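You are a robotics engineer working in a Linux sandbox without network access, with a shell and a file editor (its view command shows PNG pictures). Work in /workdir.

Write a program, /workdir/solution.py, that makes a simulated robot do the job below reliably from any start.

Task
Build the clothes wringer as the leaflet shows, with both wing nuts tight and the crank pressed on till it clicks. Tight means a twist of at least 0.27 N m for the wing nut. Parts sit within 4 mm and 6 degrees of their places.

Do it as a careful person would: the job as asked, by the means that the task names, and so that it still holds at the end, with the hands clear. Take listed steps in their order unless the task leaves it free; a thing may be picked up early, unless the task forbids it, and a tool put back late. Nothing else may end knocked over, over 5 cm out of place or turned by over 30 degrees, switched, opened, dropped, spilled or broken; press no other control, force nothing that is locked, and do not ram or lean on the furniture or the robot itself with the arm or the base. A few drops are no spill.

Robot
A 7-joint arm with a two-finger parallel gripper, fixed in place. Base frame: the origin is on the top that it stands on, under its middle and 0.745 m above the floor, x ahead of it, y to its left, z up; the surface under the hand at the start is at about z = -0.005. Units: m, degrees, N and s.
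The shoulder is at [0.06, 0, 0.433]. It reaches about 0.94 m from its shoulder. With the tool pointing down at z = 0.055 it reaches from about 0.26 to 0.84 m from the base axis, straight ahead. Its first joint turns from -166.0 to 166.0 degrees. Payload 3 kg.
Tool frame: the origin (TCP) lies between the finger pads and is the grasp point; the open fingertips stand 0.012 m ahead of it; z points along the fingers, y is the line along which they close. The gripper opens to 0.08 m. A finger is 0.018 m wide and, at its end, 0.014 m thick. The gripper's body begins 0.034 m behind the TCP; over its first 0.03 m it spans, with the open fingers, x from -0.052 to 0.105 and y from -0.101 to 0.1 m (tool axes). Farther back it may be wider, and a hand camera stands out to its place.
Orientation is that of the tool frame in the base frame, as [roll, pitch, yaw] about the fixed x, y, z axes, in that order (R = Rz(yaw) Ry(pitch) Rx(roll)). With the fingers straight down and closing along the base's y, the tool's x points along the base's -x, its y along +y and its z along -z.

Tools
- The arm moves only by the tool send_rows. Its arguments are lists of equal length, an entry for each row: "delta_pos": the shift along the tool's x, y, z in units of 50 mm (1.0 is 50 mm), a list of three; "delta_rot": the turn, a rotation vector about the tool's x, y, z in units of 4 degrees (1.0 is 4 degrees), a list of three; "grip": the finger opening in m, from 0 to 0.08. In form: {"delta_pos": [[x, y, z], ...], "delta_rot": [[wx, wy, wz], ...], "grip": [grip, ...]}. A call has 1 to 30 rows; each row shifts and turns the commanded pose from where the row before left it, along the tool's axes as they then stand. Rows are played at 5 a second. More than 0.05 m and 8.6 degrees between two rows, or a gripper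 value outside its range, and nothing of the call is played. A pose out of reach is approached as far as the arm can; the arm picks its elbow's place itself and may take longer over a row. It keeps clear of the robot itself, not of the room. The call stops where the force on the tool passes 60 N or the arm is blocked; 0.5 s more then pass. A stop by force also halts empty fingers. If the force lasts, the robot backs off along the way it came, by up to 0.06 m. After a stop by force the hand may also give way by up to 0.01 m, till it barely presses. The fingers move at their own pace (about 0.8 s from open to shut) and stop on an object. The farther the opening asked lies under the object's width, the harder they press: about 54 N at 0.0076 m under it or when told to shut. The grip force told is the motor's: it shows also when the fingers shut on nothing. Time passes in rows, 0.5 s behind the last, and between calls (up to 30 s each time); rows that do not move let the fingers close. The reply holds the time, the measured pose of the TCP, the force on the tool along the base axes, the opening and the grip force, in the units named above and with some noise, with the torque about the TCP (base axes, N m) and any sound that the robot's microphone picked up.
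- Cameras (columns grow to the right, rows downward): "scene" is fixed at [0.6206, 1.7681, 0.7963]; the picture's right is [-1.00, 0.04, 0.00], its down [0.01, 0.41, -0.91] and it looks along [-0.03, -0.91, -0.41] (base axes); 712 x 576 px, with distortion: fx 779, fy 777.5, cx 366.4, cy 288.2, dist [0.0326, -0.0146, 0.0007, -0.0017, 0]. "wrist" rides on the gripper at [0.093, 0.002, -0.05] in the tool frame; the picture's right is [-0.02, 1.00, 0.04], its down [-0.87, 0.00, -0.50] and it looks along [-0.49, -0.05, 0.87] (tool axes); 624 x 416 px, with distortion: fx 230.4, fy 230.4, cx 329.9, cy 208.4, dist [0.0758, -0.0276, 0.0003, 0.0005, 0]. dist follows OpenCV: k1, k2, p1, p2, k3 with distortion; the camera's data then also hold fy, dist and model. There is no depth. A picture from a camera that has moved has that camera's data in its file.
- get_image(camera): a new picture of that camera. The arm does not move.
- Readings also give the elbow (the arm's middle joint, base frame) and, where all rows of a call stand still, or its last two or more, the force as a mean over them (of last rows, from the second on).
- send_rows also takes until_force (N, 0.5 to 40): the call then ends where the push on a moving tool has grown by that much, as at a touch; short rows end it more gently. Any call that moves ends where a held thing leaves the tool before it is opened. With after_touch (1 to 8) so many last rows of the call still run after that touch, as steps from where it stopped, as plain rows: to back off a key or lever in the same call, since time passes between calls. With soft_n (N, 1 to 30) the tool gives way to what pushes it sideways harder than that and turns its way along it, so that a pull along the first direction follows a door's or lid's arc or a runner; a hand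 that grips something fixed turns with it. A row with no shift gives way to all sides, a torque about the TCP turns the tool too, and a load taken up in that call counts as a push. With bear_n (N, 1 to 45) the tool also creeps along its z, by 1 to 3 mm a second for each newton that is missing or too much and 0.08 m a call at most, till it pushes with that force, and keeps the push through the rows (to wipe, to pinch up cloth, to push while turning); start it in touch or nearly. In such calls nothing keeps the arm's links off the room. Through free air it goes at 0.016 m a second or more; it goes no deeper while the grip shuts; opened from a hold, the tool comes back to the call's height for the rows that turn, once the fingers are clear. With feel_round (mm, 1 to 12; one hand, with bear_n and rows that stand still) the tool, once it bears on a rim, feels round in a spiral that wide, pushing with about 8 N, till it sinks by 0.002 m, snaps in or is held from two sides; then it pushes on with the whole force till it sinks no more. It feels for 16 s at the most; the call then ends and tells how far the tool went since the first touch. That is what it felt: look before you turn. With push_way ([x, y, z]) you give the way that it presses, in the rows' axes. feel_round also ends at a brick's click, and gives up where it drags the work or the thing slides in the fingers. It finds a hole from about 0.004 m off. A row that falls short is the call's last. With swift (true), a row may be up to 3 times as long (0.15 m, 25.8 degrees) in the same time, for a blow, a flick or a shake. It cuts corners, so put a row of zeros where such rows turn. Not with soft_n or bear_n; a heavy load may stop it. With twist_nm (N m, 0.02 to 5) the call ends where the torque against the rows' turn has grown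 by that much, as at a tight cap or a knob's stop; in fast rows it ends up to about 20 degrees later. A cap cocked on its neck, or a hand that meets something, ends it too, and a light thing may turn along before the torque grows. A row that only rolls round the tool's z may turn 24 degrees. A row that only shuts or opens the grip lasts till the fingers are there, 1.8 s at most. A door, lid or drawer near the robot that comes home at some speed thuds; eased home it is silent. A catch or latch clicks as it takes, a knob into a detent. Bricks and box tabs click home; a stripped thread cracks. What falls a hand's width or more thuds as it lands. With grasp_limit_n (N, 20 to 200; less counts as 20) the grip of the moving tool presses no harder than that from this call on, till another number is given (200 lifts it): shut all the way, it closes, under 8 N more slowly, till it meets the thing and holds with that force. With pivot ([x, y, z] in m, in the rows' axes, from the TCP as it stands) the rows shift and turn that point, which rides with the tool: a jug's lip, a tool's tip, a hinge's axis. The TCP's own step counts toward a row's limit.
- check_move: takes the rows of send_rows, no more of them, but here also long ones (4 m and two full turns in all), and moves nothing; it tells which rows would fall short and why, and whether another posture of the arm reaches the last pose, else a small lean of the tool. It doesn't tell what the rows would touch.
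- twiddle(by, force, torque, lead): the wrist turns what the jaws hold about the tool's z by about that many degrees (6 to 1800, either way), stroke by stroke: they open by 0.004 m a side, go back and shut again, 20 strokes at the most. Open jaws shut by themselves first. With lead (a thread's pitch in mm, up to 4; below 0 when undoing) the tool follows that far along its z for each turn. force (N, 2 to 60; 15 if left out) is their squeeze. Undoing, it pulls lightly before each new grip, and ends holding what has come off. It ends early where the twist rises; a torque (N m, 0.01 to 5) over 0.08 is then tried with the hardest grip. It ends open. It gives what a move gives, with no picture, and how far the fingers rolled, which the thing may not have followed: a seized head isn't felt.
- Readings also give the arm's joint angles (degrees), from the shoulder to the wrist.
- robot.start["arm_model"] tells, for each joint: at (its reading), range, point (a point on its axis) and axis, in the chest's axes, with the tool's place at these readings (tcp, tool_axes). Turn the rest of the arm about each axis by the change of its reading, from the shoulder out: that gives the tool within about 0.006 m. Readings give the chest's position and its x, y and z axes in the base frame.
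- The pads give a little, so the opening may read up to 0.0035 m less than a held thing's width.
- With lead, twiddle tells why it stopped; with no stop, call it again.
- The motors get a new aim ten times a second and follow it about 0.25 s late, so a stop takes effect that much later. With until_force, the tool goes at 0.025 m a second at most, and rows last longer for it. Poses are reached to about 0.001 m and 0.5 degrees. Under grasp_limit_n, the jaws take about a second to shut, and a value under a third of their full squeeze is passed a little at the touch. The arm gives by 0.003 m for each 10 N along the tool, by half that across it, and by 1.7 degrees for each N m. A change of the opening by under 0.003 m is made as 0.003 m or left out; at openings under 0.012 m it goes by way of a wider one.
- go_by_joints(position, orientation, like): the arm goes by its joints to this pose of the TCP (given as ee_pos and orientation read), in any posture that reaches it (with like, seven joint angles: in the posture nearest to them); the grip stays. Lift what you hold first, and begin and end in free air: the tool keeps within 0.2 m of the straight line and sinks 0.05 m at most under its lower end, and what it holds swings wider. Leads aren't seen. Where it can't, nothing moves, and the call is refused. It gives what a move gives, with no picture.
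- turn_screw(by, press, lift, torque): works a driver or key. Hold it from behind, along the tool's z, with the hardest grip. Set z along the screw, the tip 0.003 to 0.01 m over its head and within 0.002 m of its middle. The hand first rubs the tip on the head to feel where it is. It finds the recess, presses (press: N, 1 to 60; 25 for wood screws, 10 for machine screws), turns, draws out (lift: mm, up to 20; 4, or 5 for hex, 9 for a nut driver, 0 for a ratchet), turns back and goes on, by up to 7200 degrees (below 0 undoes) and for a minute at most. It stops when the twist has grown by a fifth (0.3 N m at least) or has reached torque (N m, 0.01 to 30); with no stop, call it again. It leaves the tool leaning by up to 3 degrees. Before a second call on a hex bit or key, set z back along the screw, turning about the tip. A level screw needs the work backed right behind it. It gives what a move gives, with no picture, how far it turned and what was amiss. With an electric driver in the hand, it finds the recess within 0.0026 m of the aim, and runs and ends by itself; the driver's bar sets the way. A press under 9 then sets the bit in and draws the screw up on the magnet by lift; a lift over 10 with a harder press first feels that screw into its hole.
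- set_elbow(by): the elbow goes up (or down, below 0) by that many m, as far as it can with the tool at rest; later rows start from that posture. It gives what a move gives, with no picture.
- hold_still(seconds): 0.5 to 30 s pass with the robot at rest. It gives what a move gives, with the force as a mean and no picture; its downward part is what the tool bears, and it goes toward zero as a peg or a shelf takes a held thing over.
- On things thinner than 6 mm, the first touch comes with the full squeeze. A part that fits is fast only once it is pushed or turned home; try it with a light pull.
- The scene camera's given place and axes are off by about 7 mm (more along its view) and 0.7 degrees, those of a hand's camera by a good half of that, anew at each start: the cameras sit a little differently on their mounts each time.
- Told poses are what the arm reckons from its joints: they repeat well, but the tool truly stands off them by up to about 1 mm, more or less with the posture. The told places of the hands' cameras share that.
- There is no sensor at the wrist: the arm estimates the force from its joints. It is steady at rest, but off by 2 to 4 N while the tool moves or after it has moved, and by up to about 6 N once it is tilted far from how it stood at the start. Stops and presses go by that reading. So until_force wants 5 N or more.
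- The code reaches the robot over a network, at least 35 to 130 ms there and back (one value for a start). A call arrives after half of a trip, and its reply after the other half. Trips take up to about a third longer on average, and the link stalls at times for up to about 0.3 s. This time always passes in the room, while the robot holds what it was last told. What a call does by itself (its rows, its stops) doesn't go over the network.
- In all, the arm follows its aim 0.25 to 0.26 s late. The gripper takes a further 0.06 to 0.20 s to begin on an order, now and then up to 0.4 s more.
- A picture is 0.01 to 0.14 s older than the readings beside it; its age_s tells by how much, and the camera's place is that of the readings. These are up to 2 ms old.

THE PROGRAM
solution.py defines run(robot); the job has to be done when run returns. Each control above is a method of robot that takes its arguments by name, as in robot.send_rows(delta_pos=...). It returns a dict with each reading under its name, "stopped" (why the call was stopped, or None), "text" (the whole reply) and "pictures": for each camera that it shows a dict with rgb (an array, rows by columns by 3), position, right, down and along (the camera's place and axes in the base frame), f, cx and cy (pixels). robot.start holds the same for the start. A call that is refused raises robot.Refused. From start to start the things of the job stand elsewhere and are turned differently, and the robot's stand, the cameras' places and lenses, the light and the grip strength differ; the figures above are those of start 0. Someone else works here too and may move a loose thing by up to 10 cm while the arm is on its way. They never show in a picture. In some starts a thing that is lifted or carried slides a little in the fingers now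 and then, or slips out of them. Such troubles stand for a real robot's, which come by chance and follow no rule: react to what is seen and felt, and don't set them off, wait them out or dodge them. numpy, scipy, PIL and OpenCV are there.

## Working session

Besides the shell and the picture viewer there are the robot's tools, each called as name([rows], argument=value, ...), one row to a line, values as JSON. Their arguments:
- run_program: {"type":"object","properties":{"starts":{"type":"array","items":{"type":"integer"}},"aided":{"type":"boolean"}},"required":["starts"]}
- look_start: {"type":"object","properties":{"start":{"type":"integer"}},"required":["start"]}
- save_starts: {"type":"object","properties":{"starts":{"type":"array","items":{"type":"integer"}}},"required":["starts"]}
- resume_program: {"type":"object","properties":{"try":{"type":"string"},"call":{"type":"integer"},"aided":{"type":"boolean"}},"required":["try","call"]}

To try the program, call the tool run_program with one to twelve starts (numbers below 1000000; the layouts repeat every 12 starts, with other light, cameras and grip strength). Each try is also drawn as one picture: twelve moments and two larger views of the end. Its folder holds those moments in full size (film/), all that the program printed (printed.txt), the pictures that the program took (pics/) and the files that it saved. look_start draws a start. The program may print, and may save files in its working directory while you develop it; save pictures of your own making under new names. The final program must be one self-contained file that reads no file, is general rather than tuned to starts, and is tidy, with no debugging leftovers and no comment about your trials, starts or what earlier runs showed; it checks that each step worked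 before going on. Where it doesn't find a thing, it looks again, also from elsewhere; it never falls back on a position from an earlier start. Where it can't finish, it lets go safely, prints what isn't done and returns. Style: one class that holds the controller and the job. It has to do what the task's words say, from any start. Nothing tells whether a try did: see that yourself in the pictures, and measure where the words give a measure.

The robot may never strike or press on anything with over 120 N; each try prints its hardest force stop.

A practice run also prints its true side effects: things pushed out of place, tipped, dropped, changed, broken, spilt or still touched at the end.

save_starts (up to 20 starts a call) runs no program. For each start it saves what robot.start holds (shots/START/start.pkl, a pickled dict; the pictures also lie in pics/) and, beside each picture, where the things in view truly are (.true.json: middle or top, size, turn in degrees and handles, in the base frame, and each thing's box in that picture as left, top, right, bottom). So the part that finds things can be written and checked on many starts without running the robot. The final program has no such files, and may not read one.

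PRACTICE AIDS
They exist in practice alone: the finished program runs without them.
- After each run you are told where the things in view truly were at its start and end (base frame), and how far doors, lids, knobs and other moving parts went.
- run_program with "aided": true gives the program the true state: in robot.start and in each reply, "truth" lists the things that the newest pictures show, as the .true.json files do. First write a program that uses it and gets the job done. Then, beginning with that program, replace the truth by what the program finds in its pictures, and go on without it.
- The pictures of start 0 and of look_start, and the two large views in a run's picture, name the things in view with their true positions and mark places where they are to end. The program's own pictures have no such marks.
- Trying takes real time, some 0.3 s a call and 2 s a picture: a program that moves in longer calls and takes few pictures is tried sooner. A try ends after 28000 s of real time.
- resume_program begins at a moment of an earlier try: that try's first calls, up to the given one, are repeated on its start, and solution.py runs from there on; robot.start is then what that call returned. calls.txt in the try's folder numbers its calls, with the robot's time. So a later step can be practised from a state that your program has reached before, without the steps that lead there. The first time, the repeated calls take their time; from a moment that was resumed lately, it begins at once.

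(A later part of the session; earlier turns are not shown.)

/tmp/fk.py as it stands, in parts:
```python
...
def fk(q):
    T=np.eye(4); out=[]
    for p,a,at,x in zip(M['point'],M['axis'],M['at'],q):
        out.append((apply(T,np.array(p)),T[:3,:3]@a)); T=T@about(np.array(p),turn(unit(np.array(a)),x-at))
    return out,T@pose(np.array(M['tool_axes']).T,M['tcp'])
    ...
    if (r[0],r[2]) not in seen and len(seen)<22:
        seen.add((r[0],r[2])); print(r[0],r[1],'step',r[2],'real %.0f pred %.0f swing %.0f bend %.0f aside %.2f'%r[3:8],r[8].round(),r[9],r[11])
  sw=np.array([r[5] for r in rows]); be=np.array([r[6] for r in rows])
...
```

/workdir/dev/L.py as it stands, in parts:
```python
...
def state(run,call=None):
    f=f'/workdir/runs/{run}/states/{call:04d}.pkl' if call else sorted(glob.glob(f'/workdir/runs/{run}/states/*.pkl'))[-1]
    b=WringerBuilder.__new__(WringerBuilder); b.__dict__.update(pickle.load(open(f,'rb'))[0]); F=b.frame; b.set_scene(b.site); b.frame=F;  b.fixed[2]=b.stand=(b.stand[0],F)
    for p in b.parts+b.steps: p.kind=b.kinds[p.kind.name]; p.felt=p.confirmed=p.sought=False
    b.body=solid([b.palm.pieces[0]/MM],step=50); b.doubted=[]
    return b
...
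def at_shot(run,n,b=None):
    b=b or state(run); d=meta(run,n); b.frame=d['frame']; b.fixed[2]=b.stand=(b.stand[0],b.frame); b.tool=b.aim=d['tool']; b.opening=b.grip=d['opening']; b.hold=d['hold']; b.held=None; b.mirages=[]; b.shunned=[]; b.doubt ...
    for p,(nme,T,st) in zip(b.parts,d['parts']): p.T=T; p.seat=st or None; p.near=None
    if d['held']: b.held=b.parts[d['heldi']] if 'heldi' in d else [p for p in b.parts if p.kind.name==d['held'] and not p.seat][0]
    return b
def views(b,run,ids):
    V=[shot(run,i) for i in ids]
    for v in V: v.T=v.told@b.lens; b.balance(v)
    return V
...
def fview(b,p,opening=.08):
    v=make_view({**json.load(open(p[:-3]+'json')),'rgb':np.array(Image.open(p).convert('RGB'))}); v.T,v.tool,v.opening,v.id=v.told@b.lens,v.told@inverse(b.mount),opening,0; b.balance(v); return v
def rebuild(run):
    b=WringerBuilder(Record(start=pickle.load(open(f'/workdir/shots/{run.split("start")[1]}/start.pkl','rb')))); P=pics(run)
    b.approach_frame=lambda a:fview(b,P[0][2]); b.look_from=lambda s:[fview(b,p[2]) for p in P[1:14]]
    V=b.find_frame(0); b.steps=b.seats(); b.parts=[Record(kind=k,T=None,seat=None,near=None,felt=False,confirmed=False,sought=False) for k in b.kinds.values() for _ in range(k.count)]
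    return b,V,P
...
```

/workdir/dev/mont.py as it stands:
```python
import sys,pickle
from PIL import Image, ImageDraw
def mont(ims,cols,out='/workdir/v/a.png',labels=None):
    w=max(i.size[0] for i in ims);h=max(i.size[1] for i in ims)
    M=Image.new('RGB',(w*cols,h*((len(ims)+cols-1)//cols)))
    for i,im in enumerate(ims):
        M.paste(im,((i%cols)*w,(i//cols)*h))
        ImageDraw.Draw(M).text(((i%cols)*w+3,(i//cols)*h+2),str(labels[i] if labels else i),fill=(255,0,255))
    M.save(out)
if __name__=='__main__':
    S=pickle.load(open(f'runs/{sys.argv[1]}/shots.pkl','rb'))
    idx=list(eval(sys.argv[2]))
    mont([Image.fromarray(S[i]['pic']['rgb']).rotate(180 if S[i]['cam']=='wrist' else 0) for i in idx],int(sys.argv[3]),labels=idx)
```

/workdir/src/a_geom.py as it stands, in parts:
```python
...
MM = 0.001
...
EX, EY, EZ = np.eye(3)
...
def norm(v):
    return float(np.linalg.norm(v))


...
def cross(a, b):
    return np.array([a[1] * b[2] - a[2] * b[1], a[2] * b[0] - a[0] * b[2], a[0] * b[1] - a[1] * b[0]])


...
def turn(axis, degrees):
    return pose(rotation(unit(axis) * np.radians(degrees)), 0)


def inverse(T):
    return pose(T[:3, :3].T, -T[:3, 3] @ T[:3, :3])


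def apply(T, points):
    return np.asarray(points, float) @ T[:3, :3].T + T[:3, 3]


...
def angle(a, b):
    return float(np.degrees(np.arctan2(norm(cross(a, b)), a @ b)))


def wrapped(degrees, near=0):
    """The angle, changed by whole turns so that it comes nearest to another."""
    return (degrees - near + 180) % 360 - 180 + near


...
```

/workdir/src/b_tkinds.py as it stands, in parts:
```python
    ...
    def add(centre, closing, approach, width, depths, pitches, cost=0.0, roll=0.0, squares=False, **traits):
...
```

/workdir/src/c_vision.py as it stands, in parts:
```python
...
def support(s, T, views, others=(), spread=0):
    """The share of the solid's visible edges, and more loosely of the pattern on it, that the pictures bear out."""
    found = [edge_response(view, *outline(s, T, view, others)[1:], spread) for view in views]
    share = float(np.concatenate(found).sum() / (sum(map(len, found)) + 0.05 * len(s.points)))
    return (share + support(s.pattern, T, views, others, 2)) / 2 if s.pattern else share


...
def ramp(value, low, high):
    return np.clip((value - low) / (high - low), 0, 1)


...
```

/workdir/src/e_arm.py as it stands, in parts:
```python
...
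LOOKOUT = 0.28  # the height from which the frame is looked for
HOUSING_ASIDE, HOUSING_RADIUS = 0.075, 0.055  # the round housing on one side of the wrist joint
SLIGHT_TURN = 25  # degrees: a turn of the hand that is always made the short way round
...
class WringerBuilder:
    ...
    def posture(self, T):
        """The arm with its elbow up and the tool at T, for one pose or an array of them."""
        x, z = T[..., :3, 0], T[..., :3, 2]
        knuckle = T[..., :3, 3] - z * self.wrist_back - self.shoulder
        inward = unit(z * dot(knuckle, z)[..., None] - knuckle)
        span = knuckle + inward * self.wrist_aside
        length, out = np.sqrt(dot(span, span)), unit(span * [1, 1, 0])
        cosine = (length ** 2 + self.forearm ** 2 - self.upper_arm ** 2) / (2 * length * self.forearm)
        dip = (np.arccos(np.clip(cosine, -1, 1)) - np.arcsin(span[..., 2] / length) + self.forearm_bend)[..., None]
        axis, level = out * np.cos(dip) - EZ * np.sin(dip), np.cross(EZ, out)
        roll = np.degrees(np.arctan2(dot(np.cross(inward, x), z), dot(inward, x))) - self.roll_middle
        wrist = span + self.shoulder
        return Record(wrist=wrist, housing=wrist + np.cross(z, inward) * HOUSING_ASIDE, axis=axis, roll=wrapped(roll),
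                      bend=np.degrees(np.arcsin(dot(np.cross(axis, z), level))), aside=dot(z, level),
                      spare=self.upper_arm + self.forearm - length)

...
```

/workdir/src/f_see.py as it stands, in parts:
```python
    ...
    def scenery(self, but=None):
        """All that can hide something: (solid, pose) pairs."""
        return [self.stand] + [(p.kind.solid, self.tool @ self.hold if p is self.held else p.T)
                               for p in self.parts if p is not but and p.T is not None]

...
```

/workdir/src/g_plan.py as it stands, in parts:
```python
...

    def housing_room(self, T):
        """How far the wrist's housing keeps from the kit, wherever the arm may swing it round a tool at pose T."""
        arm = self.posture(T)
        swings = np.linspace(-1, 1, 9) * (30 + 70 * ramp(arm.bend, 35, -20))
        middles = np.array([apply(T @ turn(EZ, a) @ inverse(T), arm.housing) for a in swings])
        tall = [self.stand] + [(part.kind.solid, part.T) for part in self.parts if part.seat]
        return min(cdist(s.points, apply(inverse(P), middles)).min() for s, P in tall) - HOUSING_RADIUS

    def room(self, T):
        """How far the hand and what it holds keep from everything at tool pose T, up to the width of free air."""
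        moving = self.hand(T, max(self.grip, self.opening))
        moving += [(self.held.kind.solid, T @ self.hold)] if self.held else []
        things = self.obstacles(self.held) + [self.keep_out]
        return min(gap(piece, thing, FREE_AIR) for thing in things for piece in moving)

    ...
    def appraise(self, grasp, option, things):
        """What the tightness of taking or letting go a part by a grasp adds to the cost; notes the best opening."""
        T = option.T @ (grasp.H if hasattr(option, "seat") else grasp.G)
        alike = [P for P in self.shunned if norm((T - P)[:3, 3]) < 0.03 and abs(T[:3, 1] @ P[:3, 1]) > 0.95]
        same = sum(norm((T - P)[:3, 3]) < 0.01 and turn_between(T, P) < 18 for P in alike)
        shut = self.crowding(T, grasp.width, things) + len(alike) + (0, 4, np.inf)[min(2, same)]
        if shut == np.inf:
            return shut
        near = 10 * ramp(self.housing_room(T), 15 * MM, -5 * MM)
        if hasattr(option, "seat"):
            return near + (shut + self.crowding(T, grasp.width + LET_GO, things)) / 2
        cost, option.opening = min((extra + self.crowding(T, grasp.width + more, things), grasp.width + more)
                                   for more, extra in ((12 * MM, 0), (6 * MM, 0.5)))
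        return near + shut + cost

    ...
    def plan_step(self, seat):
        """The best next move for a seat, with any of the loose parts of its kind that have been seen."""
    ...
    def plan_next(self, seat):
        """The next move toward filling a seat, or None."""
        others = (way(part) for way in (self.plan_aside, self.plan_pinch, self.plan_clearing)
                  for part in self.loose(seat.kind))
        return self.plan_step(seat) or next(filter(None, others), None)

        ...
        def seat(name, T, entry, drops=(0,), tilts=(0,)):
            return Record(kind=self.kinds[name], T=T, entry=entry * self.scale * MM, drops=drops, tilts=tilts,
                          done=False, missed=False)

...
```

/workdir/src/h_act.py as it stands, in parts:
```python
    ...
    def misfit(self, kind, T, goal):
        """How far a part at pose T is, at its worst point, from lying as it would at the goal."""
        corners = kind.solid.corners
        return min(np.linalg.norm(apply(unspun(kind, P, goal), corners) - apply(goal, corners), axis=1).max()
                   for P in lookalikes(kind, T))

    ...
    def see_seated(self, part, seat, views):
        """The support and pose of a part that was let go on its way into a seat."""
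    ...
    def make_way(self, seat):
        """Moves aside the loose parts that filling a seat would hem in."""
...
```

```bash
cd /workdir && cat > /tmp/c428.py <<'E'
__name__='x'
exec(open('/tmp/fk.py').read())
b,V,P=rebuild('070_start428')
b.parts=[Record(kind=s.kind,T=s.T,seat=s) for s in b.steps[:12]]
tall=np.vstack([apply(T,s.points) for s,T in [b.stand]+[(p.kind.solid,p.T) for p in b.parts]])
Fi=inverse(b.frame)
def rep(b,tall,q,tcp,name=''):
    J,T=fk(q); d=np.array(tcp)-T[:3,3]; T[:3,3]+=d; w=J[5][0]+d; a=b.posture(T)
    u,v=[apply(inverse(T),p)[:2] for p in (a.wrist,w)]
    k=np.linalg.norm(tall-w,axis=1).argmin(); r=tall-w; ax=r@J[5][1]; rad=np.linalg.norm(r-ax[:,None]*J[5][1],axis=1)
    print(name,'swing %.0f bend %.0f'%(wrapped(np.degrees(np.arctan2(v[1],v[0])-np.arctan2(u[1],u[0]))),a.bend),'wrist',(apply(inverse(b.frame),w)/MM).round(),'dist %.0f'%(norm(r[k])/MM),'least radius by axial slab',[int(min(rad[(ax>=lo*MM)&(ax<(lo+20)*MM)],default=.999)/MM) for lo in range(-70,130,20)])
rep(b,tall,[-16.9, 64.0, 41.1, 128.4, -84.8, 17.0, -27.2],[0.3736, 0.3434, 0.0351],'428')
rows=pickle.load(open('/tmp/rows2.pkl','rb')); seen=set()
for r in sorted(rows,key=lambda r:r[3])[:80]:
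    if (r[0],r[2]) not in seen:
        seen.add((r[0],r[2])); c=state(r[0]); t=np.vstack([apply(T,s.points) for s,T in [c.stand]+[(p.kind.solid,p.T) for p in c.steps[:r[2]]]])
        rep(c,t,r[10],r[13][:3,3],r[0])
E
python /tmp/c428.py; grep -l "blocked" runs/*/log.txt | tail; grep -h "blocked" runs/0[456]*/log.txt | cut -c1-250
```

```text
frame [532.46  97.58   4.04] 0.982046270534422 [ 2.8  -3.34  9.14] 0.5737425793139532
428 swing -63 bend -6 wrist [157.  37. 197.] dist 64 least radius by axial slab [40, 46, 999, 999, 999, 999, 999, 999, 999, 999]
049_start211 swing -33 bend 7 wrist [162. -22. 202.] dist 52 least radius by axial slab [12, 14, 999, 999, 999, 999, 999, 999, 999, 999]
051_start310 swing -56 bend 4 wrist [ 99. -12. 219.] dist 54 least radius by axial slab [75, 68, 67, 53, 70, 70, 209, 999, 999, 999]
065_start418 swing -51 bend 3 wrist [104.  -6. 220.] dist 56 least radius by axial slab [70, 66, 55, 55, 71, 72, 999, 999, 999, 999]
049_start211 swing -25 bend 21 wrist [128. -56. 218.] dist 57 least radius by axial slab [28, 36, 999, 999, 999, 999, 999, 999, 999, 999]
056_start328 swing -32 bend 13 wrist [181. -32. 209.] dist 59 least radius by axial slab [42, 39, 86, 999, 999, 999, 999, 999, 999, 999]
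051_start301 swing -49 bend -20 wrist [168. -65. 156.] dist 65 least radius by axial slab [79, 66, 62, 72, 101, 112, 159, 176, 999, 999]
052_start316 swing -26 bend 14 wrist [190. -31. 213.] dist 68 least radius by axial slab [37, 80, 999, 999, 999, 999, 999, 999, 999, 999]
052_start322 swing -22 bend 5 wrist [144.  10. 221.] dist 74 least radius by axial slab [59, 58, 71, 999, 999, 999, 999, 999, 999, 999]
052_start307 swing -3 bend 21 wrist [152. -66. 225.] dist 76 least radius by axial slab [999, 999, 999, 999, 999, 999, 999, 999, 999, 999]
049_start202 swing -19 bend 4 wrist [149.  12. 220.] dist 77 least radius by axial slab [58, 59, 71, 999, 999, 999, 999, 999, 999, 999]
052_start307 swing -7 bend 23 wrist [-81. -56. 207.] dist 79 least radius by axial slab [52, 113, 193, 210, 209, 178, 177, 168, 999, 999]
056_start329 swing -27 bend 14 wrist [181.  18. 211.] dist 80 least radius by axial slab [999, 999, 999, 999, 999, 999, 999, 999, 999, 999]
049_start205 swing -27 bend 17 wrist [162. -56. 231.] dist 80 least radius by axial slab [118, 89, 78, 101, 130, 177, 236, 999, 999, 999]
051_start305 swing -23 bend 18 wrist [187.   4. 214.] dist 81 least radius by axial slab [999, 999, 999, 999, 999, 999, 999, 999, 999, 999]
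065_start417 swing -19 bend 15 wrist [199. -20. 215.] dist 81 least radius by axial slab [999, 999, 999, 999, 999, 999, 999, 999, 999, 999]
056_start313 swing -22 bend 17 wrist [168. -54. 229.] dist 82 least radius by axial slab [88, 80, 77, 116, 178, 229, 999, 999, 999, 999]
056_start332 swing 24 bend -0 wrist [-130.   16.  242.] dist 82 least radius by axial slab [118, 82, 77, 111, 175, 245, 235, 999, 999, 999]
065_start416 swing 26 bend -0 wrist [-132.   15.  243.] dist 84 least radius by axial slab [103, 77, 78, 113, 177, 240, 242, 999, 999, 999]
065_start413 swing -23 bend 14 wrist [187.  17. 211.] dist 84 least radius by axial slab [999, 999, 999, 999, 999, 999, 999, 999, 999, 999]
051_start311 swing -23 bend 30 wrist [183. -57. 222.] dist 84 least radius by axial slab [57, 999, 999, 999, 999, 999, 999, 999, 999, 999]
051_start150 swing -27 bend 17 wrist [  4. -88. 216.] dist 85 least radius by axial slab [86, 86, 85, 85, 84, 84, 83, 69, 67, 68]
049_start209 swing 4 bend 23 wrist [ 68. -56. 237.] dist 85 least radius by axial slab [230, 228, 125, 85, 84, 227, 227, 999, 999, 999]
runs/019_start9/log.txt
runs/025_start25/log.txt
runs/049_start205/log.txt
runs/049_start211/log.txt
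runs/049_start85/log.txt
  play 8  at [ 192.8 -237.6   54.7] err [0.1 3.5 7.4] 0.51 [-1.6, 0.2, -0.6] open 0.0323 q [32.0, 58.0, -16.0, 100.0, -69.0, -19.0, -116.0] stopped in row 8: the arm was blocked; the commanded pose is now the measured one
  play 9 {'until_force': 7} at [ 260.5 -157.    62.1] err [ 5.7 -1.2 17.1] 1.11 [-2.5, 0.4, 0.0] open 0.0149 q [-92.0, 77.0, 55.0, 122.0, -39.0, 38.0, -110.0] stopped in row 6: the arm was blocked (hand on something outside); the commanded pose is no
  play 9 {'until_force': 9} at [ 260.7 -159.9   60.6] err [ 7.5 -1.1 13.3] 1.17 [-3.2, 0.5, -0.5] open 0.0149 q [-92.0, 77.0, 55.0, 121.0, -40.0, 37.0, -110.0] stopped in row 7: the arm was blocked (hand on something outside); the commanded pose is n
  play 8  at [ 204.9 -233.5   52.3] err [-1.5  1.4  5.1] 0.36 [-1.5, 0.2, 3.3] open 0.0322 q [-4.0, 60.0, 28.0, 99.0, -112.0, 12.0, -96.0] stopped in row 8: the arm was blocked; the commanded pose is now the measured one
```

```bash
cd /workdir && cp -r src bak/src_070 && python - <<'E'
import re
p='src/g_plan.py'; s=open(p).read()
old=s[s.index('    def housing_room'):s.index('    def room(self')]
new='''    def wrist_room(self, T):
        """How far both sides of the wrist keep from the kit, wherever the arm may swing it round a tool at pose T."""
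        arm = self.posture(T)
        swings = np.linspace(-1, 1, 9) * (30 + 70 * ramp(arm.bend, 35, -20))
        sides = arm.wrist + np.outer(WRIST_SIDES, arm.pin)
        middles = np.vstack([apply(T @ turn(EZ, a) @ inverse(T), sides) for a in swings])
        tall = [self.stand] + [(part.kind.solid, part.T) for part in self.parts if part.seat]
        return min(cdist(s.points, apply(inverse(P), middles)).min() for s, P in tall) - WRIST_RADIUS

'''
s=s.replace(old,new).replace('self.housing_room(T)','self.wrist_room(T)'); open(p,'w').write(s)
p='src/e_arm.py'; s=open(p).read()
s=s.replace('HOUSING_ASIDE, HOUSING_RADIUS = 0.075, 0.055  # the round housing on one side of the wrist joint','WRIST_SIDES, WRIST_RADIUS = (-0.01, 0.075), 0.055  # the wrist joint as two balls along its pin')
s=s.replace('housing=wrist + np.cross(z, inward) * HOUSING_ASIDE, axis=axis','pin=np.cross(z, inward), axis=axis')
s=s.replace('''        wrist = span + self.shoulder
        return Record(wrist=wrist, pin''','''        return Record(wrist=span + self.shoulder, pin''')
open(p,'w').write(s)
E
grep -n -i "housing" src/*.py
cat > /tmp/cmp.py <<'E'
exec(open('/workdir/dev/L.py').read())
def log(*a): pass
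NEW=WRIST_SIDES
def chain(run,call,sides):
    global WRIST_SIDES
    b=state(run,call); b.shunned=[]; seat=next(s for s in b.steps if not s.done); out=[]
    for k in range(5):
        WRIST_SIDES=sides; q=b.plan_step(seat); WRIST_SIDES=NEW
        if not q: out.append('NONE'); break
        a,c=q.T@q.grasp.G,q.goal.T@q.grasp.H
        def d(T): return '%s l%.0f b%.0f r%.0f'%((apply(inverse(b.frame),T[:3,3])[:2]/MM).round().astype(int).tolist(),angle(T[:3,2],-EZ),b.posture(T).bend,min(99,b.wrist_room(T)/MM))
        out.append('c%.0f %s>%s w%.0f'%(q.cost,d(a),d(c) if not q.goal.seat else 'seat r%.0f'%min(99,b.wrist_room(c)/MM),q.grasp.width/MM))
        if q.goal.seat: break
        q.part.T=q.goal.rest
    return ' | '.join(out)
rows=pickle.load(open('/tmp/rows2.pkl','rb'))
todo=sorted({(r[0],r[2]) for r in rows if r[0].startswith('065') and r[4]<24})
for run,step in todo[int(sys.argv[1])::2]:
    call=int(sorted(os.listdir(f'/workdir/runs/{run}/states'))[step][:4]); t=time.time()
    o=chain(run,call,(0.075,)); n=chain(run,call,NEW)
    print(run[-3:],step,'%.0fs'%(time.time()-t),'same' if o==n else 'OLD',o,flush=True)
    if o!=n: print('        NEW',n,flush=True)
E
export OMP_NUM_THREADS=1 OPENBLAS_NUM_THREADS=1; (timeout 400 python /tmp/cmp.py 0 > /tmp/cmp0.out 2>&1 & timeout 400 python /tmp/cmp.py 1 > /tmp/cmp1.out 2>&1; wait); cat /tmp/cmp0.out /tmp/cmp1.out
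```

```text
412 6 3s same c9 [249, -60] l0 b9 r19>seat r99 w25
413 13 2s same NONE
416 12 4s OLD c19 [281, -38] l20 b-3 r-20>[278, -79] l52 b35 r99 w37 | c6 [275, -79] l0 b8 r51>seat r99 w15
        NEW c29 [278, -38] l0 b3 r47>[274, -165] l0 b19 r85 w37 | c17 [274, -162] l20 b50 r99>[278, -79] l52 b35 r99 w37 | c6 [275, -79] l0 b8 r51>seat r99 w15
417 17 2s OLD c15 [198, -112] l0 b19 r34>[309, -101] l12 b21 r99 w17 | c9 [263, -103] l12 b15 r-6>seat r99 w20
        NEW c15 [198, -113] l16 b44 r71>[306, -90] l20 b33 r99 w17 | c8 [267, -114] l12 b26 r23>seat r99 w20
419 14 4s same c13 [156, -170] l13 b46 r66>seat r99 w35
420 17 2s same c31 [112, -101] l20 b42 r38>[315, -204] l20 b20 r99 w17 | c19 [308, -207] l30 b39 r99>[282, -56] l61 b80 r99 w17 | c10 [320, -31] l12 b2 r99>seat r99 w19
412 17 2s OLD c15 [202, -114] l0 b18 r31>[316, -102] l12 b21 r99 w17 | c8 [268, -106] l12 b15 r-7>seat r99 w20
        NEW c15 [202, -115] l16 b43 r64>[312, -91] l20 b33 r99 w17 | c8 [273, -117] l12 b26 r22>seat r99 w20
415 2 1s same NONE
417 5 6s OLD c9 [223, -47] l0 b8 r6>seat r99 w24
        NEW c10 [272, 46] l8 b9 r57>seat r99 w24
418 12 2s same NONE
420 13 2s same NONE
421 17 2s same c34 [120, -110] l20 b16 r25>[275, -159] l20 b-9 r70 w16 | c21 [271, -164] l30 b55 r93>[250, -126] l61 b66 r85 w16 | c12 [290, -152] l40 b51 r99>seat r79 w19
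```

```bash
cd /workdir && python - <<'E'
s=open('/tmp/cmp.py').read()
s=s.replace("def chain(run,call,sides):","def chain(run,call,sides,n):").replace("b=state(run,call); b.shunned=[];","b=at_shot(run,n,state(run,call)); b.held=None;")
s=s[:s.index("todo=")]+'''
todo={}
for r in rows:
    if r[4]<13 and r[4]<r[5]: todo.setdefault((r[0],r[2]),r[1])
for (run,step),line in sorted(todo.items())[int(sys.argv[1])::2]:
    L=open(f'/workdir/runs/{run}/log.txt').read().split('\\n')
    k=max(i for i in range(line) if L[i].startswith('== CHECK')); call=int(L[k].split()[4])
    k=next(i for i in range(k,len(L)) if L[i].startswith('plan')); n=int(next(l for l in L[k:] if l.startswith('  shot')).split()[1])
    try: o=chain(run,call,(0.075,),n); w=chain(run,call,NEW,n)
    except Exception as e: print(run,step,repr(e)); continue
    print(run[-3:],'L',int(run.split('start')[1])%12,step,'same' if o==w else 'OLD',o,flush=True)
    if o!=w: print('        NEW',w,flush=True)
'''
open('/tmp/cmp.py','w').write(s)
E
export OMP_NUM_THREADS=1 OPENBLAS_NUM_THREADS=1; (timeout 400 python /tmp/cmp.py 0 > /tmp/cmp0.out 2>&1 & timeout 400 python /tmp/cmp.py 1 > /tmp/cmp1.out 2>&1; wait); cat /tmp/cmp0.out /tmp/cmp1.out | cut -c1-210
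```

```text
202 L 10 12 same NONE
204 L 0 13 same NONE
206 L 2 6 OLD c9 [274, 56] l31 b13 r3>seat r99 w24
        NEW c10 [276, 57] l16 b-3 r17>seat r99 w24
211 L 7 13 same NONE
t84 L 0 12 OLD c21 [348, -23] l45 b-15 r-26>[319, -123] l28 b59 r99 w37 | c6 [320, -120] l0 b15 r95>seat r99 w15
        NEW c21 [352, -24] l20 b-10 r30>[321, -24] l53 b76 r99 w37 | c6 [320, -21] l8 b11 r60>seat r99 w15
t91 L 7 17 OLD c35 [150, -214] l2 b16 r40>[245, -167] l16 b28 r59 w18 | c21 [301, -182] l48 b62 r99>[261, -152] l43 b21 r-28 w16 | c11 [274, -195] l12 b31 r99>seat r99 w19
        NEW c36 [150, -214] l2 b16 r40>[245, -167] l16 b28 r59 w18 | c21 [301, -182] l48 b62 r99>[247, -172] l43 b69 r99 w16 | c12 [291, -182] l12 b17 r99>seat r99 w19
304 L 4 17 OLD c15 [202, -114] l0 b18 r31>[315, -102] l12 b21 r99 w17 | c8 [268, -106] l12 b15 r-7>seat r99 w20
        NEW c15 [202, -115] l16 b43 r64>[312, -91] l20 b33 r99 w17 | c8 [272, -117] l12 b25 r22>seat r99 w20
307 L 7 2 same NONE
309 L 9 5 OLD c9 [223, -46] l0 b8 r6>seat r99 w24
        NEW c10 [272, 46] l8 b9 r58>seat r99 w24
310 L 10 12 same NONE
307 L 7 17 OLD c31 [183, -255] l10 b32 r99>[283, -197] l0 b13 r99 w16 | c21 [281, -201] l30 b58 r99>[250, -185] l61 b71 r99 w16 | c12 [293, -171] l12 b6 r99>seat r99 w19
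        NEW c32 [183, -255] l10 b32 r99>[283, -197] l0 b13 r99 w16 | c21 [281, -201] l30 b58 r99>[250, -185] l61 b71 r99 w16 | c12 [293, -171] l12 b6 r99>seat r99 w19
309 L 9 17 OLD c15 [198, -112] l0 b20 r34>[310, -101] l12 b21 r99 w17 | c9 [263, -103] l12 b15 r-6>seat r99 w20
        NEW c15 [198, -113] l16 b45 r72>[307, -90] l20 b33 r99 w17 | c8 [267, -114] l12 b26 r23>seat r99 w20
314 L 2 6 OLD c9 [274, 56] l31 b13 r2>seat r99 w24
        NEW c10 [276, 57] l16 b-3 r17>seat r99 w24
316 L 4 17 OLD c15 [202, -114] l0 b18 r32>[316, -102] l12 b21 r99 w17 | c8 [268, -106] l12 b15 r-7>seat r99 w20
        NEW c15 [202, -115] l16 b43 r66>[312, -91] l20 b33 r99 w17 | c8 [273, -117] l12 b25 r22>seat r99 w20
322 L 10 12 same NONE
324 L 0 12 OLD c20 [348, -24] l45 b-15 r-26>[319, -123] l28 b59 r99 w37 | c6 [320, -120] l0 b15 r95>seat r99 w15
        NEW c21 [352, -24] l20 b-10 r30>[321, -24] l53 b76 r99 w37 | c6 [320, -21] l8 b11 r60>seat r99 w15
326 L 2 2 OLD c33 [351, 141] l20 b3 r99>[-22, -181] l20 b21 r2 w40 | c19 [-1, -194] l45 b35 r98>[-24, -182] l45 b49 r45 w40 | c8 [-21, -193] l0 b28 r81>seat r99 w24
        NEW c34 [351, 141] l20 b3 r99>[322, -121] l20 b4 r36 w40 | c19 [346, -122] l45 b30 r99>[321, -125] l45 b61 r99 w40 | c8 [333, -127] l0 b12 r99>seat r99 w24
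328 L 4 17 OLD c15 [201, -114] l1 b19 r31>[315, -102] l12 b21 r99 w17 | c8 [268, -106] l12 b15 r-7>seat r99 w20
        NEW c15 [201, -115] l17 b44 r65>[312, -91] l20 b33 r99 w17 | c8 [272, -117] l12 b25 r22>seat r99 w20
331 L 7 2 same NONE
331 L 7 17 OLD c35 [149, -215] l1 b17 r40>[245, -167] l16 b28 r60 w18 | c21 [301, -182] l48 b62 r99>[261, -152] l43 b21 r-27 w16 | c11 [274, -195] l12 b31 r99>seat r99 w19
        NEW c36 [149, -215] l1 b17 r40>[245, -167] l16 b28 r60 w18 | c21 [301, -182] l48 b62 r99>[247, -172] l43 b69 r99 w16 | c12 [291, -182] l12 b17 r99>seat r99 w19
412 L 4 17 OLD c15 [202, -114] l0 b18 r31>[316, -102] l12 b21 r99 w17 | c8 [268, -106] l12 b15 r-7>seat r99 w20
        NEW c15 [202, -115] l16 b43 r64>[312, -91] l20 b33 r99 w17 | c8 [273, -117] l12 b26 r22>seat r99 w20
415 L 7 2 same NONE
417 L 9 5 OLD c9 [223, -47] l0 b8 r6>seat r99 w24
        NEW c10 [272, 46] l8 b9 r57>seat r99 w24
418 L 10 12 same NONE
420 L 0 13 same NONE
204 L 0 12 OLD c21 [348, -24] l45 b-15 r-26>[319, -123] l28 b59 r99 w37 | c6 [321, -120] l0 b15 r95>seat r99 w15
        NEW c21 [353, -24] l20 b-10 r30>[321, -24] l53 b76 r99 w37 | c6 [320, -21] l8 b11 r60>seat r99 w15
206 L 2 2 OLD c32 [357, 135] l20 b5 r99>[-22, -181] l20 b21 r2 w40 | c19 [-1, -194] l45 b35 r98>[-24, -182] l45 b49 r45 w40 | c8 [-21, -193] l0 b28 r81>seat r99 w24
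        NEW c33 [357, 135] l20 b5 r99>[321, -122] l20 b20 r61 w40 | c19 [341, -112] l30 b-1 r99>[323, -125] l60 b77 r99 w40 | c8 [334, -122] l0 b12 r99>seat r99 w24
211 L 7 2 same NONE
211 L 7 17 OLD c35 [151, -214] l1 b16 r41>[245, -167] l16 b28 r60 w18 | c21 [301, -181] l48 b62 r99>[261, -152] l43 b21 r-27 w16 | c11 [274, -195] l12 b31 r99>seat r99 w19
        NEW c35 [151, -214] l1 b16 r41>[252, -155] l16 b16 r23 w18 | c21 [292, -192] l30 b57 r99>[250, -185] l61 b72 r99 w16 | c12 [292, -171] l12 b6 r99>seat r99 w19
t91 L 7 2 same NONE
302 L 2 6 OLD c9 [274, 55] l31 b13 r2>seat r99 w24
        NEW c10 [276, 56] l16 b-3 r17>seat r99 w24
305 L 5 13 same NONE
308 L 8 12 OLD c19 [280, -39] l20 b-4 r-20>[278, -79] l52 b35 r99 w37 | c6 [275, -78] l0 b8 r51>seat r99 w15
        NEW c29 [278, -38] l0 b3 r47>[273, -164] l0 b19 r85 w37 | c17 [274, -162] l20 b49 r99>[278, -79] l52 b35 r99 w37 | c6 [275, -78] l0 b8 r51>seat r99 w15
309 L 9 17 OLD c15 [198, -112] l0 b20 r34>[310, -101] l12 b21 r99 w17 | c9 [263, -103] l12 b15 r-5>seat r99 w20
        NEW c16 [198, -113] l16 b45 r72>[307, -90] l20 b33 r99 w17 | c8 [267, -114] l12 b26 r24>seat r99 w20
307 L 7 2 same NONE
309 L 9 5 OLD c9 [223, -46] l0 b8 r6>seat r99 w24
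        NEW c10 [272, 46] l8 b9 r58>seat r99 w24
312 L 0 13 same NONE
316 L 4 13 same NONE
320 L 8 12 OLD c19 [280, -39] l20 b-4 r-20>[278, -79] l52 b35 r99 w37 | c6 [275, -79] l0 b8 r51>seat r99 w15
        NEW c29 [278, -38] l0 b3 r47>[274, -184] l0 b22 r97 w37 | c17 [274, -182] l20 b53 r99>[278, -79] l52 b35 r99 w37 | c6 [275, -79] l0 b8 r51>seat r99 w15
323 L 11 13 same NONE
324 L 0 13 same NONE
326 L 2 6 OLD c9 [274, 55] l31 b13 r2>seat r99 w24
        NEW c10 [276, 56] l16 b-3 r17>seat r99 w24
329 L 5 13 same NONE
331 L 7 16 same c7 [220, 81] l31 b17 r66>seat r99 w20
332 L 8 12 OLD c19 [281, -38] l20 b-3 r-20>[278, -79] l52 b35 r99 w37 | c6 [275, -79] l0 b8 r51>seat r99 w15
        NEW c29 [278, -38] l0 b3 r47>[274, -184] l0 b22 r97 w37 | c17 [274, -182] l20 b53 r99>[278, -79] l52 b35 r99 w37 | c6 [275, -79] l0 b8 r51>seat r99 w15
413 L 5 13 same NONE
416 L 8 12 OLD c19 [281, -38] l20 b-3 r-20>[278, -79] l52 b35 r99 w37 | c6 [275, -79] l0 b8 r51>seat r99 w15
        NEW c29 [278, -38] l0 b3 r47>[274, -165] l0 b19 r85 w37 | c17 [274, -162] l20 b50 r99>[278, -79] l52 b35 r99 w37 | c6 [275, -79] l0 b8 r51>seat r99 w15
417 L 9 17 OLD c15 [198, -112] l0 b19 r34>[309, -101] l12 b21 r99 w17 | c9 [263, -103] l12 b15 r-6>seat r99 w20
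        NEW c15 [198, -113] l16 b44 r71>[306, -90] l20 b33 r99 w17 | c8 [267, -114] l12 b26 r23>seat r99 w20
419 L 11 14 same c13 [156, -170] l13 b46 r66>seat r99 w35
```

```bash
cd /workdir && for a in "065_start413 13" "065_start418 12" "065_start415 2" "065_start420 13"; do set -- $a; echo $a; awk "/== CHECK $2 /,/== CHECK $(($2+1)) /" runs/$1/log.txt | grep "^plan\|NO PLAN\|EXAM\|LOST\|DROP" | cut -c1-170; done; grep -n "def kit" -A60 src/b_tkinds.py | grep -n "rests\|falls" 
```

```text
065_start413 13
EXAMINE nut 3
plan nut moves 1 cost 2.1 at [ 226.  -258.2   -2.3] up [ 0. -1.  0.] l0 h292 > l0 h326 drop 0 w34 G[-3.4 -7.5 11.5] PINCH
plan nut moves 2 cost 18.0 at [285.5 -57.8   6.8] up [-0.  1.  0.] l20 h7 > l52 h262 drop 0 w37 G[ 0.   8.8 15.4] 
plan nut moves 2 cost 17.6 at [282.8 -53.    6.9] up [-0.3 -0.9 -0. ] l20 h17 > l53 h248 drop 0 w36 G[-2.5 -8.5 15.4] 
plan nut moves 1 cost 6.1 at [275.5 -59.   -0.5] up [0. 0. 1.] l0 h352 > l0 h360 drop 0 w15 G[ 0.   0.  13.9] 
065_start418 12
plan crank moves 1 cost 14.1 at [169.8 -66.9   8.8] up [-0.  1. -0.] l0 h108 > l0 h287 drop 0 w19 G[3.  4.  9.3] 
EXAMINE nut 3
EXAMINE nut 3
plan nut moves 1 cost 2.0 at [ 228.5 -136.     6.7] up [ 0.3 -0.9 -0. ] l0 h287 > l0 h214 drop 0 w36 G[ 4.3 -6.5  9.1] PINCH
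plan nut moves 2 cost 19.3 at [ 306.4 -181.3    6.8] up [ 0.3 -0.9  0. ] l45 h20 > l28 h92 drop 0 w36 G[ 2.6 -8.8 20.1] 
LOST guide
plan nut moves 2 cost 18.3 at [ 306.1 -181.3    6.8] up [ 0.3 -0.9  0. ] l20 h199 > l53 h241 drop 0 w36 G[ 2.5 -8.4 15.5] 
plan nut moves 1 cost 5.7 at [ 316.  -158.    -0.5] up [0. 0. 1.] l0 h317 > l0 h0 drop 0 w15 G[ 0.   0.  13.9] 
065_start415 2
EXAMINE fork 3
plan fork moves 1 cost 6.2 at [264.7 108.3   2. ] up [-1. -0.  0.] l38 h264 > l38 h252 drop 0 w52 G[-5.9  2.2 25.7] PINCH
plan fork moves 3 cost 30.8 at [294.9  10.   11. ] up [1. 0. 0.] l20 h279 > l20 h129 drop 0 w38 G[ 4.7  0.  27.3] 
plan fork moves 3 cost 31.7 at [285.8  10.7  11.1] up [ 1. -0.  0.] l20 h266 > l20 h129 drop 0 w38 G[ 4.7  0.  27.3] 
plan fork moves 2 cost 18.2 at [-115.2 -151.5   10.9] up [-1.  0.  0.] l52 h309 > l38 h39 drop 0 w38 G[-3.7  0.  51.2] 
plan fork moves 1 cost 7.6 at [ -19.3 -174.1   -0.5] up [0. 0. 1.] l0 h309 > l0 h270 drop 6 w23 G[  0.  -10.6  59.2] 
065_start420 13
EXAMINE nut 3
plan nut moves 1 cost 2.5 at [217.2   6.5   6.9] up [-0.3 -0.9  0. ] l0 h205 > l0 h257 drop 0 w32 G[-4.2 -3.9 12. ] PINCH
plan nut moves 2 cost 17.5 at [ -26.2 -171.9    7. ] up [0.3 0.9 0. ] l45 h307 > l28 h100 drop 0 w37 G[ 2.6  8.7 20.4] 
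plan nut moves 2 cost 18.3 at [ -24.2 -177.     7. ] up [0.3 0.9 0. ] l20 h164 > l53 h342 drop 0 w37 G[ 2.5  8.4 15.7] 
plan nut moves 1 cost 5.5 at [ 300.4 -120.2   -0.5] up [0. 0. 1.] l0 h85 > l0 h360 drop 0 w15 G[ 0.  0. 14.] 
2:4-    """The kinds of part. rests: which way is down, in the part's axes, and the turn after which it looks the same.
22:24-    for name, (count, colour, shape, rests) in table.items():
27:29-        kinds[name] = Record(name=name, count=count, colour=colour, large=large, tube=rests[0] is still, solid=s,
28:30-                             rests=rests[:1] if large or name == "washer" else rests, falls=rests, grasps=clear,
```

```bash
cd /workdir && python - <<'E'
s=open('/tmp/cmp.py').read()
s=s.replace("q=b.plan_step(seat);","got=[]; b.carry_out=got.append; b.make_way(seat) if k==0 else 0; q=got[0] if got else b.plan_next(seat);")
s=s.replace("out.append('c%.0f","out.append(q.part.kind.name+('' if q.grasp.firm else ' PINCH')+' c%.0f")
s=s.replace("    if r[4]<13 and r[4]<r[5]:","    if r[4]<13 and r[4]<r[5] and r[2] in (2,12,13) and r[0][:3] in ('065','056'):")
open('/tmp/cmp.py','w').write(s)
E
export OMP_NUM_THREADS=1 OPENBLAS_NUM_THREADS=1; (timeout 400 python /tmp/cmp.py 0 > /tmp/cmp0.out 2>&1 & timeout 400 python /tmp/cmp.py 1 > /tmp/cmp1.out 2>&1; wait); cat /tmp/cmp0.out /tmp/cmp1.out | cut -c1-290
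cat > /tmp/barchk.py <<'E'
exec(open('/workdir/dev/L.py').read())
def log(*a): pass
out=[]
for f in sorted(glob.glob('/workdir/runs/0[56][256]_*/log.txt')):
    run=f.split('/')[-2]; L=open(f).read().split('\n'); b0=None; res=[]
    for i,l in enumerate(L):
        if l.startswith('stroke 0 '):
            n=int(next(x for x in L[i::-1] if x.startswith('  shot')).split()[1]); b0=b0 or state(run); b=at_shot(run,n,b0); V=views(b,run,[n])
            bar=next(p for p in b.parts if p.kind.name=='bar'); seat=b.steps[9]
            sc,T=b.see_seated(bar,seat,V); res.append('%.2f/%.2f/%.1f'%(support(bar.kind.solid,seat.T,V,b.scenery(bar)),sc,b.misfit(bar.kind,T,seat.T)/MM))
    out.append(run[-3:]+' '+' '.join(res))
print('; '.join(out))
b,V,P=rebuild('070_start428'); b.parts=[Record(kind=s.kind,T=s.T,seat=s) for s in b.steps[:13]]
for c,t,p in P:
    if c in (261,281,334,501):
        V=[fview(b,p,.025)]; bar=b.parts[9]; sc,T=b.see_seated(bar,bar.seat,V); print(c,round(support(bar.kind.solid,bar.T,V,b.scenery(bar)),2),round(sc,2),b.misfit(bar.kind,T,bar.T)/MM,norm((T-bar.T)[:3,3])/MM)
E
python /tmp/barchk.py
```

```text
323 L 11 13 OLD nut PINCH c3 [351, 25] l0 b-1 r99>[316, -121] l0 b17 r93 w36 | nut c19 [312, -116] l20 b-1 r13>[298, -43] l53 b63 r99 w36 | nut c6 [296, -40] l8 b17 r53>seat r99 w15
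        NEW nut PINCH c3 [351, 25] l0 b-1 r99>[316, -121] l0 b17 r93 w36 | nut c20 [312, -116] l20 b-1 r13>[298, -43] l53 b63 r99 w36 | nut c6 [296, -40] l8 b17 r53>seat r99 w15
324 L 0 13 OLD nut PINCH c3 [217, -6] l0 b-1 r-4>[-17, -180] l0 b26 r27 w32 | nut c18 [-14, -188] l45 b60 r99>[299, -123] l28 b59 r99 w37 | nut c5 [300, -120] l0 b15 r71>seat r99 w15
        NEW nut PINCH c4 [213, -7] l20 b28 r28>[-24, -182] l20 b60 r99 w33 | nut c17 [-24, -183] l20 b53 r74>[303, -123] l53 b57 r99 w37 | nut c5 [300, -120] l0 b15 r71>seat r99 w15
329 L 5 13 OLD nut PINCH c2 [214, -256] l0 b34 r99>[275, -63] l0 b7 r46 w33 | nut c18 [270, -60] l20 b13 r-20>[293, -62] l52 b64 r40 w37 | nut c6 [296, -60] l8 b14 r90>seat r99 w15
        NEW nut PINCH c2 [214, -256] l0 b34 r99>[275, -63] l0 b7 r46 w33 | nut c28 [270, -60] l20 b13 r-20>[293, -62] l52 b64 r40 w37 | nut c6 [296, -60] l8 b14 r90>seat r99 w15
332 L 8 12 OLD nut c19 [281, -38] l20 b-3 r-20>[278, -79] l52 b35 r99 w37 | nut c6 [275, -79] l0 b8 r51>seat r99 w15
        NEW nut c29 [278, -38] l0 b3 r47>[274, -184] l0 b22 r97 w37 | nut c17 [274, -182] l20 b53 r99>[278, -79] l52 b35 r99 w37 | nut c6 [275, -79] l0 b8 r51>seat r99 w15
415 L 7 2 OLD fork PINCH c6 [253, 131] l38 b27 r64>[289, 35] l38 b39 r63 w52 | fork c31 [291, 37] l20 b13 r84>[-98, -173] l20 b23 r4 w38 | fork c18 [-83, -191] l52 b42 r99>[-22, -176] l38 b81 r99 w38 | fork c8 [-13, -182] l0 b26 r76>seat r99 w23
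        NEW fork PINCH c6 [253, 131] l38 b27 r64>[289, 35] l38 b39 r63 w52 | fork c31 [291, 37] l20 b13 r84>[-21, -173] l20 b30 r20 w38 | fork c19 [0, -182] l38 b15 r48>[-17, -174] l44 b63 r72 w38 | fork c8 [-18, -185] l0 b26 r78>seat r99 w23
418 L 10 12 OLD crank c14 [162, -73] l0 b3 r0>[-17, -198] l0 b27 r42 w19 | nut PINCH c2 [230, -127] l0 b9 r38>[316, -180] l0 b17 r99 w36 | nut c18 [325, -174] l45 b8 r99>[318, -180] l28 b62 r99 w36 | nut c6 [316, -178] l0 b17 r99>seat r99 w15
        NEW crank c22 [162, -73] l0 b3 r0>[-17, -198] l0 b27 r42 w19 | nut PINCH c2 [230, -127] l0 b9 r38>[316, -180] l0 b17 r99 w36 | nut c18 [325, -174] l45 b8 r99>[318, -180] l28 b62 r99 w36 | nut c6 [316, -178] l0 b17 r99>seat r99 w15
324 L 0 12 OLD nut c20 [348, -24] l45 b-15 r-26>[319, -123] l28 b59 r99 w37 | nut c6 [320, -120] l0 b15 r95>seat r99 w15
        NEW nut c21 [352, -24] l20 b-10 r30>[321, -24] l53 b76 r99 w37 | nut c6 [320, -21] l8 b11 r60>seat r99 w15
326 L 2 2 OLD fork c33 [351, 141] l20 b3 r99>[-22, -181] l20 b21 r2 w40 | fork c19 [-1, -194] l45 b35 r98>[-24, -182] l45 b49 r45 w40 | fork c8 [-21, -193] l0 b28 r81>seat r99 w24
        NEW fork c34 [351, 141] l20 b3 r99>[322, -121] l20 b4 r36 w40 | fork c19 [346, -122] l45 b30 r99>[321, -125] l45 b61 r99 w40 | fork c8 [333, -127] l0 b12 r99>seat r99 w24
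331 L 7 2 OLD fork PINCH c4 [247, 139] l38 b23 r76>[291, 35] l38 b39 r99 w39 | fork c31 [291, 37] l20 b13 r84>[-21, -173] l20 b14 r-5 w38 | fork c18 [-6, -191] l45 b44 r99>[-24, -175] l45 b64 r75 w38 | fork c8 [-18, -185] l0 b26 r78>seat r99 w23
        NEW fork PINCH c4 [247, 139] l38 b23 r76>[291, 35] l38 b39 r99 w39 | fork c31 [291, 37] l20 b13 r84>[-21, -174] l20 b30 r20 w38 | fork c19 [1, -182] l45 b15 r59>[-24, -175] l45 b64 r75 w38 | fork c8 [-18, -185] l0 b26 r78>seat r99 w23
413 L 5 13 OLD nut PINCH c2 [214, -256] l0 b34 r99>[275, -63] l0 b7 r46 w34 | nut c18 [270, -60] l20 b13 r-20>[293, -62] l52 b64 r39 w37 | nut c6 [296, -60] l8 b14 r90>seat r99 w15
        NEW nut PINCH c2 [214, -256] l0 b34 r99>[275, -63] l0 b7 r46 w34 | nut c28 [270, -60] l20 b13 r-20>[293, -62] l52 b64 r39 w37 | nut c6 [296, -60] l8 b14 r90>seat r99 w15
416 L 8 12 OLD nut c19 [281, -38] l20 b-3 r-20>[278, -79] l52 b35 r99 w37 | nut c6 [275, -79] l0 b8 r51>seat r99 w15
        NEW nut c29 [278, -38] l0 b3 r47>[274, -165] l0 b19 r85 w37 | nut c17 [274, -162] l20 b50 r99>[278, -79] l52 b35 r99 w37 | nut c6 [275, -79] l0 b8 r51>seat r99 w15
420 L 0 13 OLD nut PINCH c2 [217, -6] l0 b-2 r-7>[-17, -180] l0 b26 r25 w32 | nut c18 [-14, -188] l45 b60 r99>[299, -123] l28 b59 r99 w37 | nut c5 [300, -120] l0 b15 r71>seat r99 w15
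        NEW nut PINCH c4 [212, -7] l20 b28 r28>[-24, -182] l20 b60 r99 w33 | nut c17 [-25, -183] l20 b53 r74>[303, -123] l53 b57 r99 w37 | nut c5 [300, -120] l0 b15 r71>seat r99 w15
150 0.50/0.57/2.1 0.48/0.57/0.9; 307 0.51/0.59/2.0 0.54/0.58/1.7; 309 0.52/0.56/2.2 0.52/0.58/1.5; 311 ; 312 0.47/0.53/4.8 0.54/0.61/1.7; 313 0.18/0.54/2.1 0.54/0.59/1.0; 314 0.52/0.62/4.8 0.53/0.57/1.6; 315 0.53/0.58/2.0 0.54/0.57/1.1; 316 0.31/0.51/1.9 0.52/0.56/2.0; 317 0.59/0.60/2.0 0.51/0.56/1.4; 320 0.43/0.53/2.1 0.42/0.52/1.8; 322 0.49/0.54/2.6 0.61/0.65/0.9; 311 ; 311 0.44/0.49/2.8 0.56/0.58/1.4; 313 0.32/0.55/2.3 0.55/0.62/1.0; 323 0.23/0.54/2.7 0.52/0.58/1.4; 324 0.48/0.61/3.8 0.57/0.61/1.2; 325 0.59/0.63/2.5 0.61/0.63/0.9; 326 0.52/0.55/1.9 0.53/0.59/2.0; 327 0.55/0.58/1.7 0.53/0.62/1.4; 328 0.51/0.54/2.6 0.57/0.58/1.5; 329 0.58/0.69/1.8 0.64/0.66/1.2; 330 0.52/0.55/2.0 0.54/0.57/1.5; 331 0.53/0.62/2.9 0.52/0.61/1.5; 332 0.50/0.54/2.2 0.36/0.53/2.0; 402 0.42/0.52/2.0 0.52/0.55/1.5; 412 0.35/0.57/2.2 0.56/0.62/1.4; 413 0.60/0.67/1.9 0.43/0.59/2.0; 415 ; 416 0.50/0.63/4.4 0.59/0.62/1.1; 417 0.48/0.63/4.5 0.59/0.61/1.1; 418 0.47/0.56/1.4 0.47/0.56/1.7; 419 0.50/0.56/4.6 0.56/0.59/1.1; 420 0.53/0.56/2.3 0.56/0.58/1.4; 421 0.44/0.59/2.3 0.53/0.62/1.4; 422 0.48/0.54/2.9 0.52/0.66/2.1; 423 
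261 0.48 0.54 2.0026871313730044 0.9414587699266516
281 0.55 0.59 1.0622532211960873 0.5051789792701121
334 0.1 0.24 4.577413728488737 2.0202637878433163
501 0.13 0.18 2.362517908164718 1.173421757716016
```

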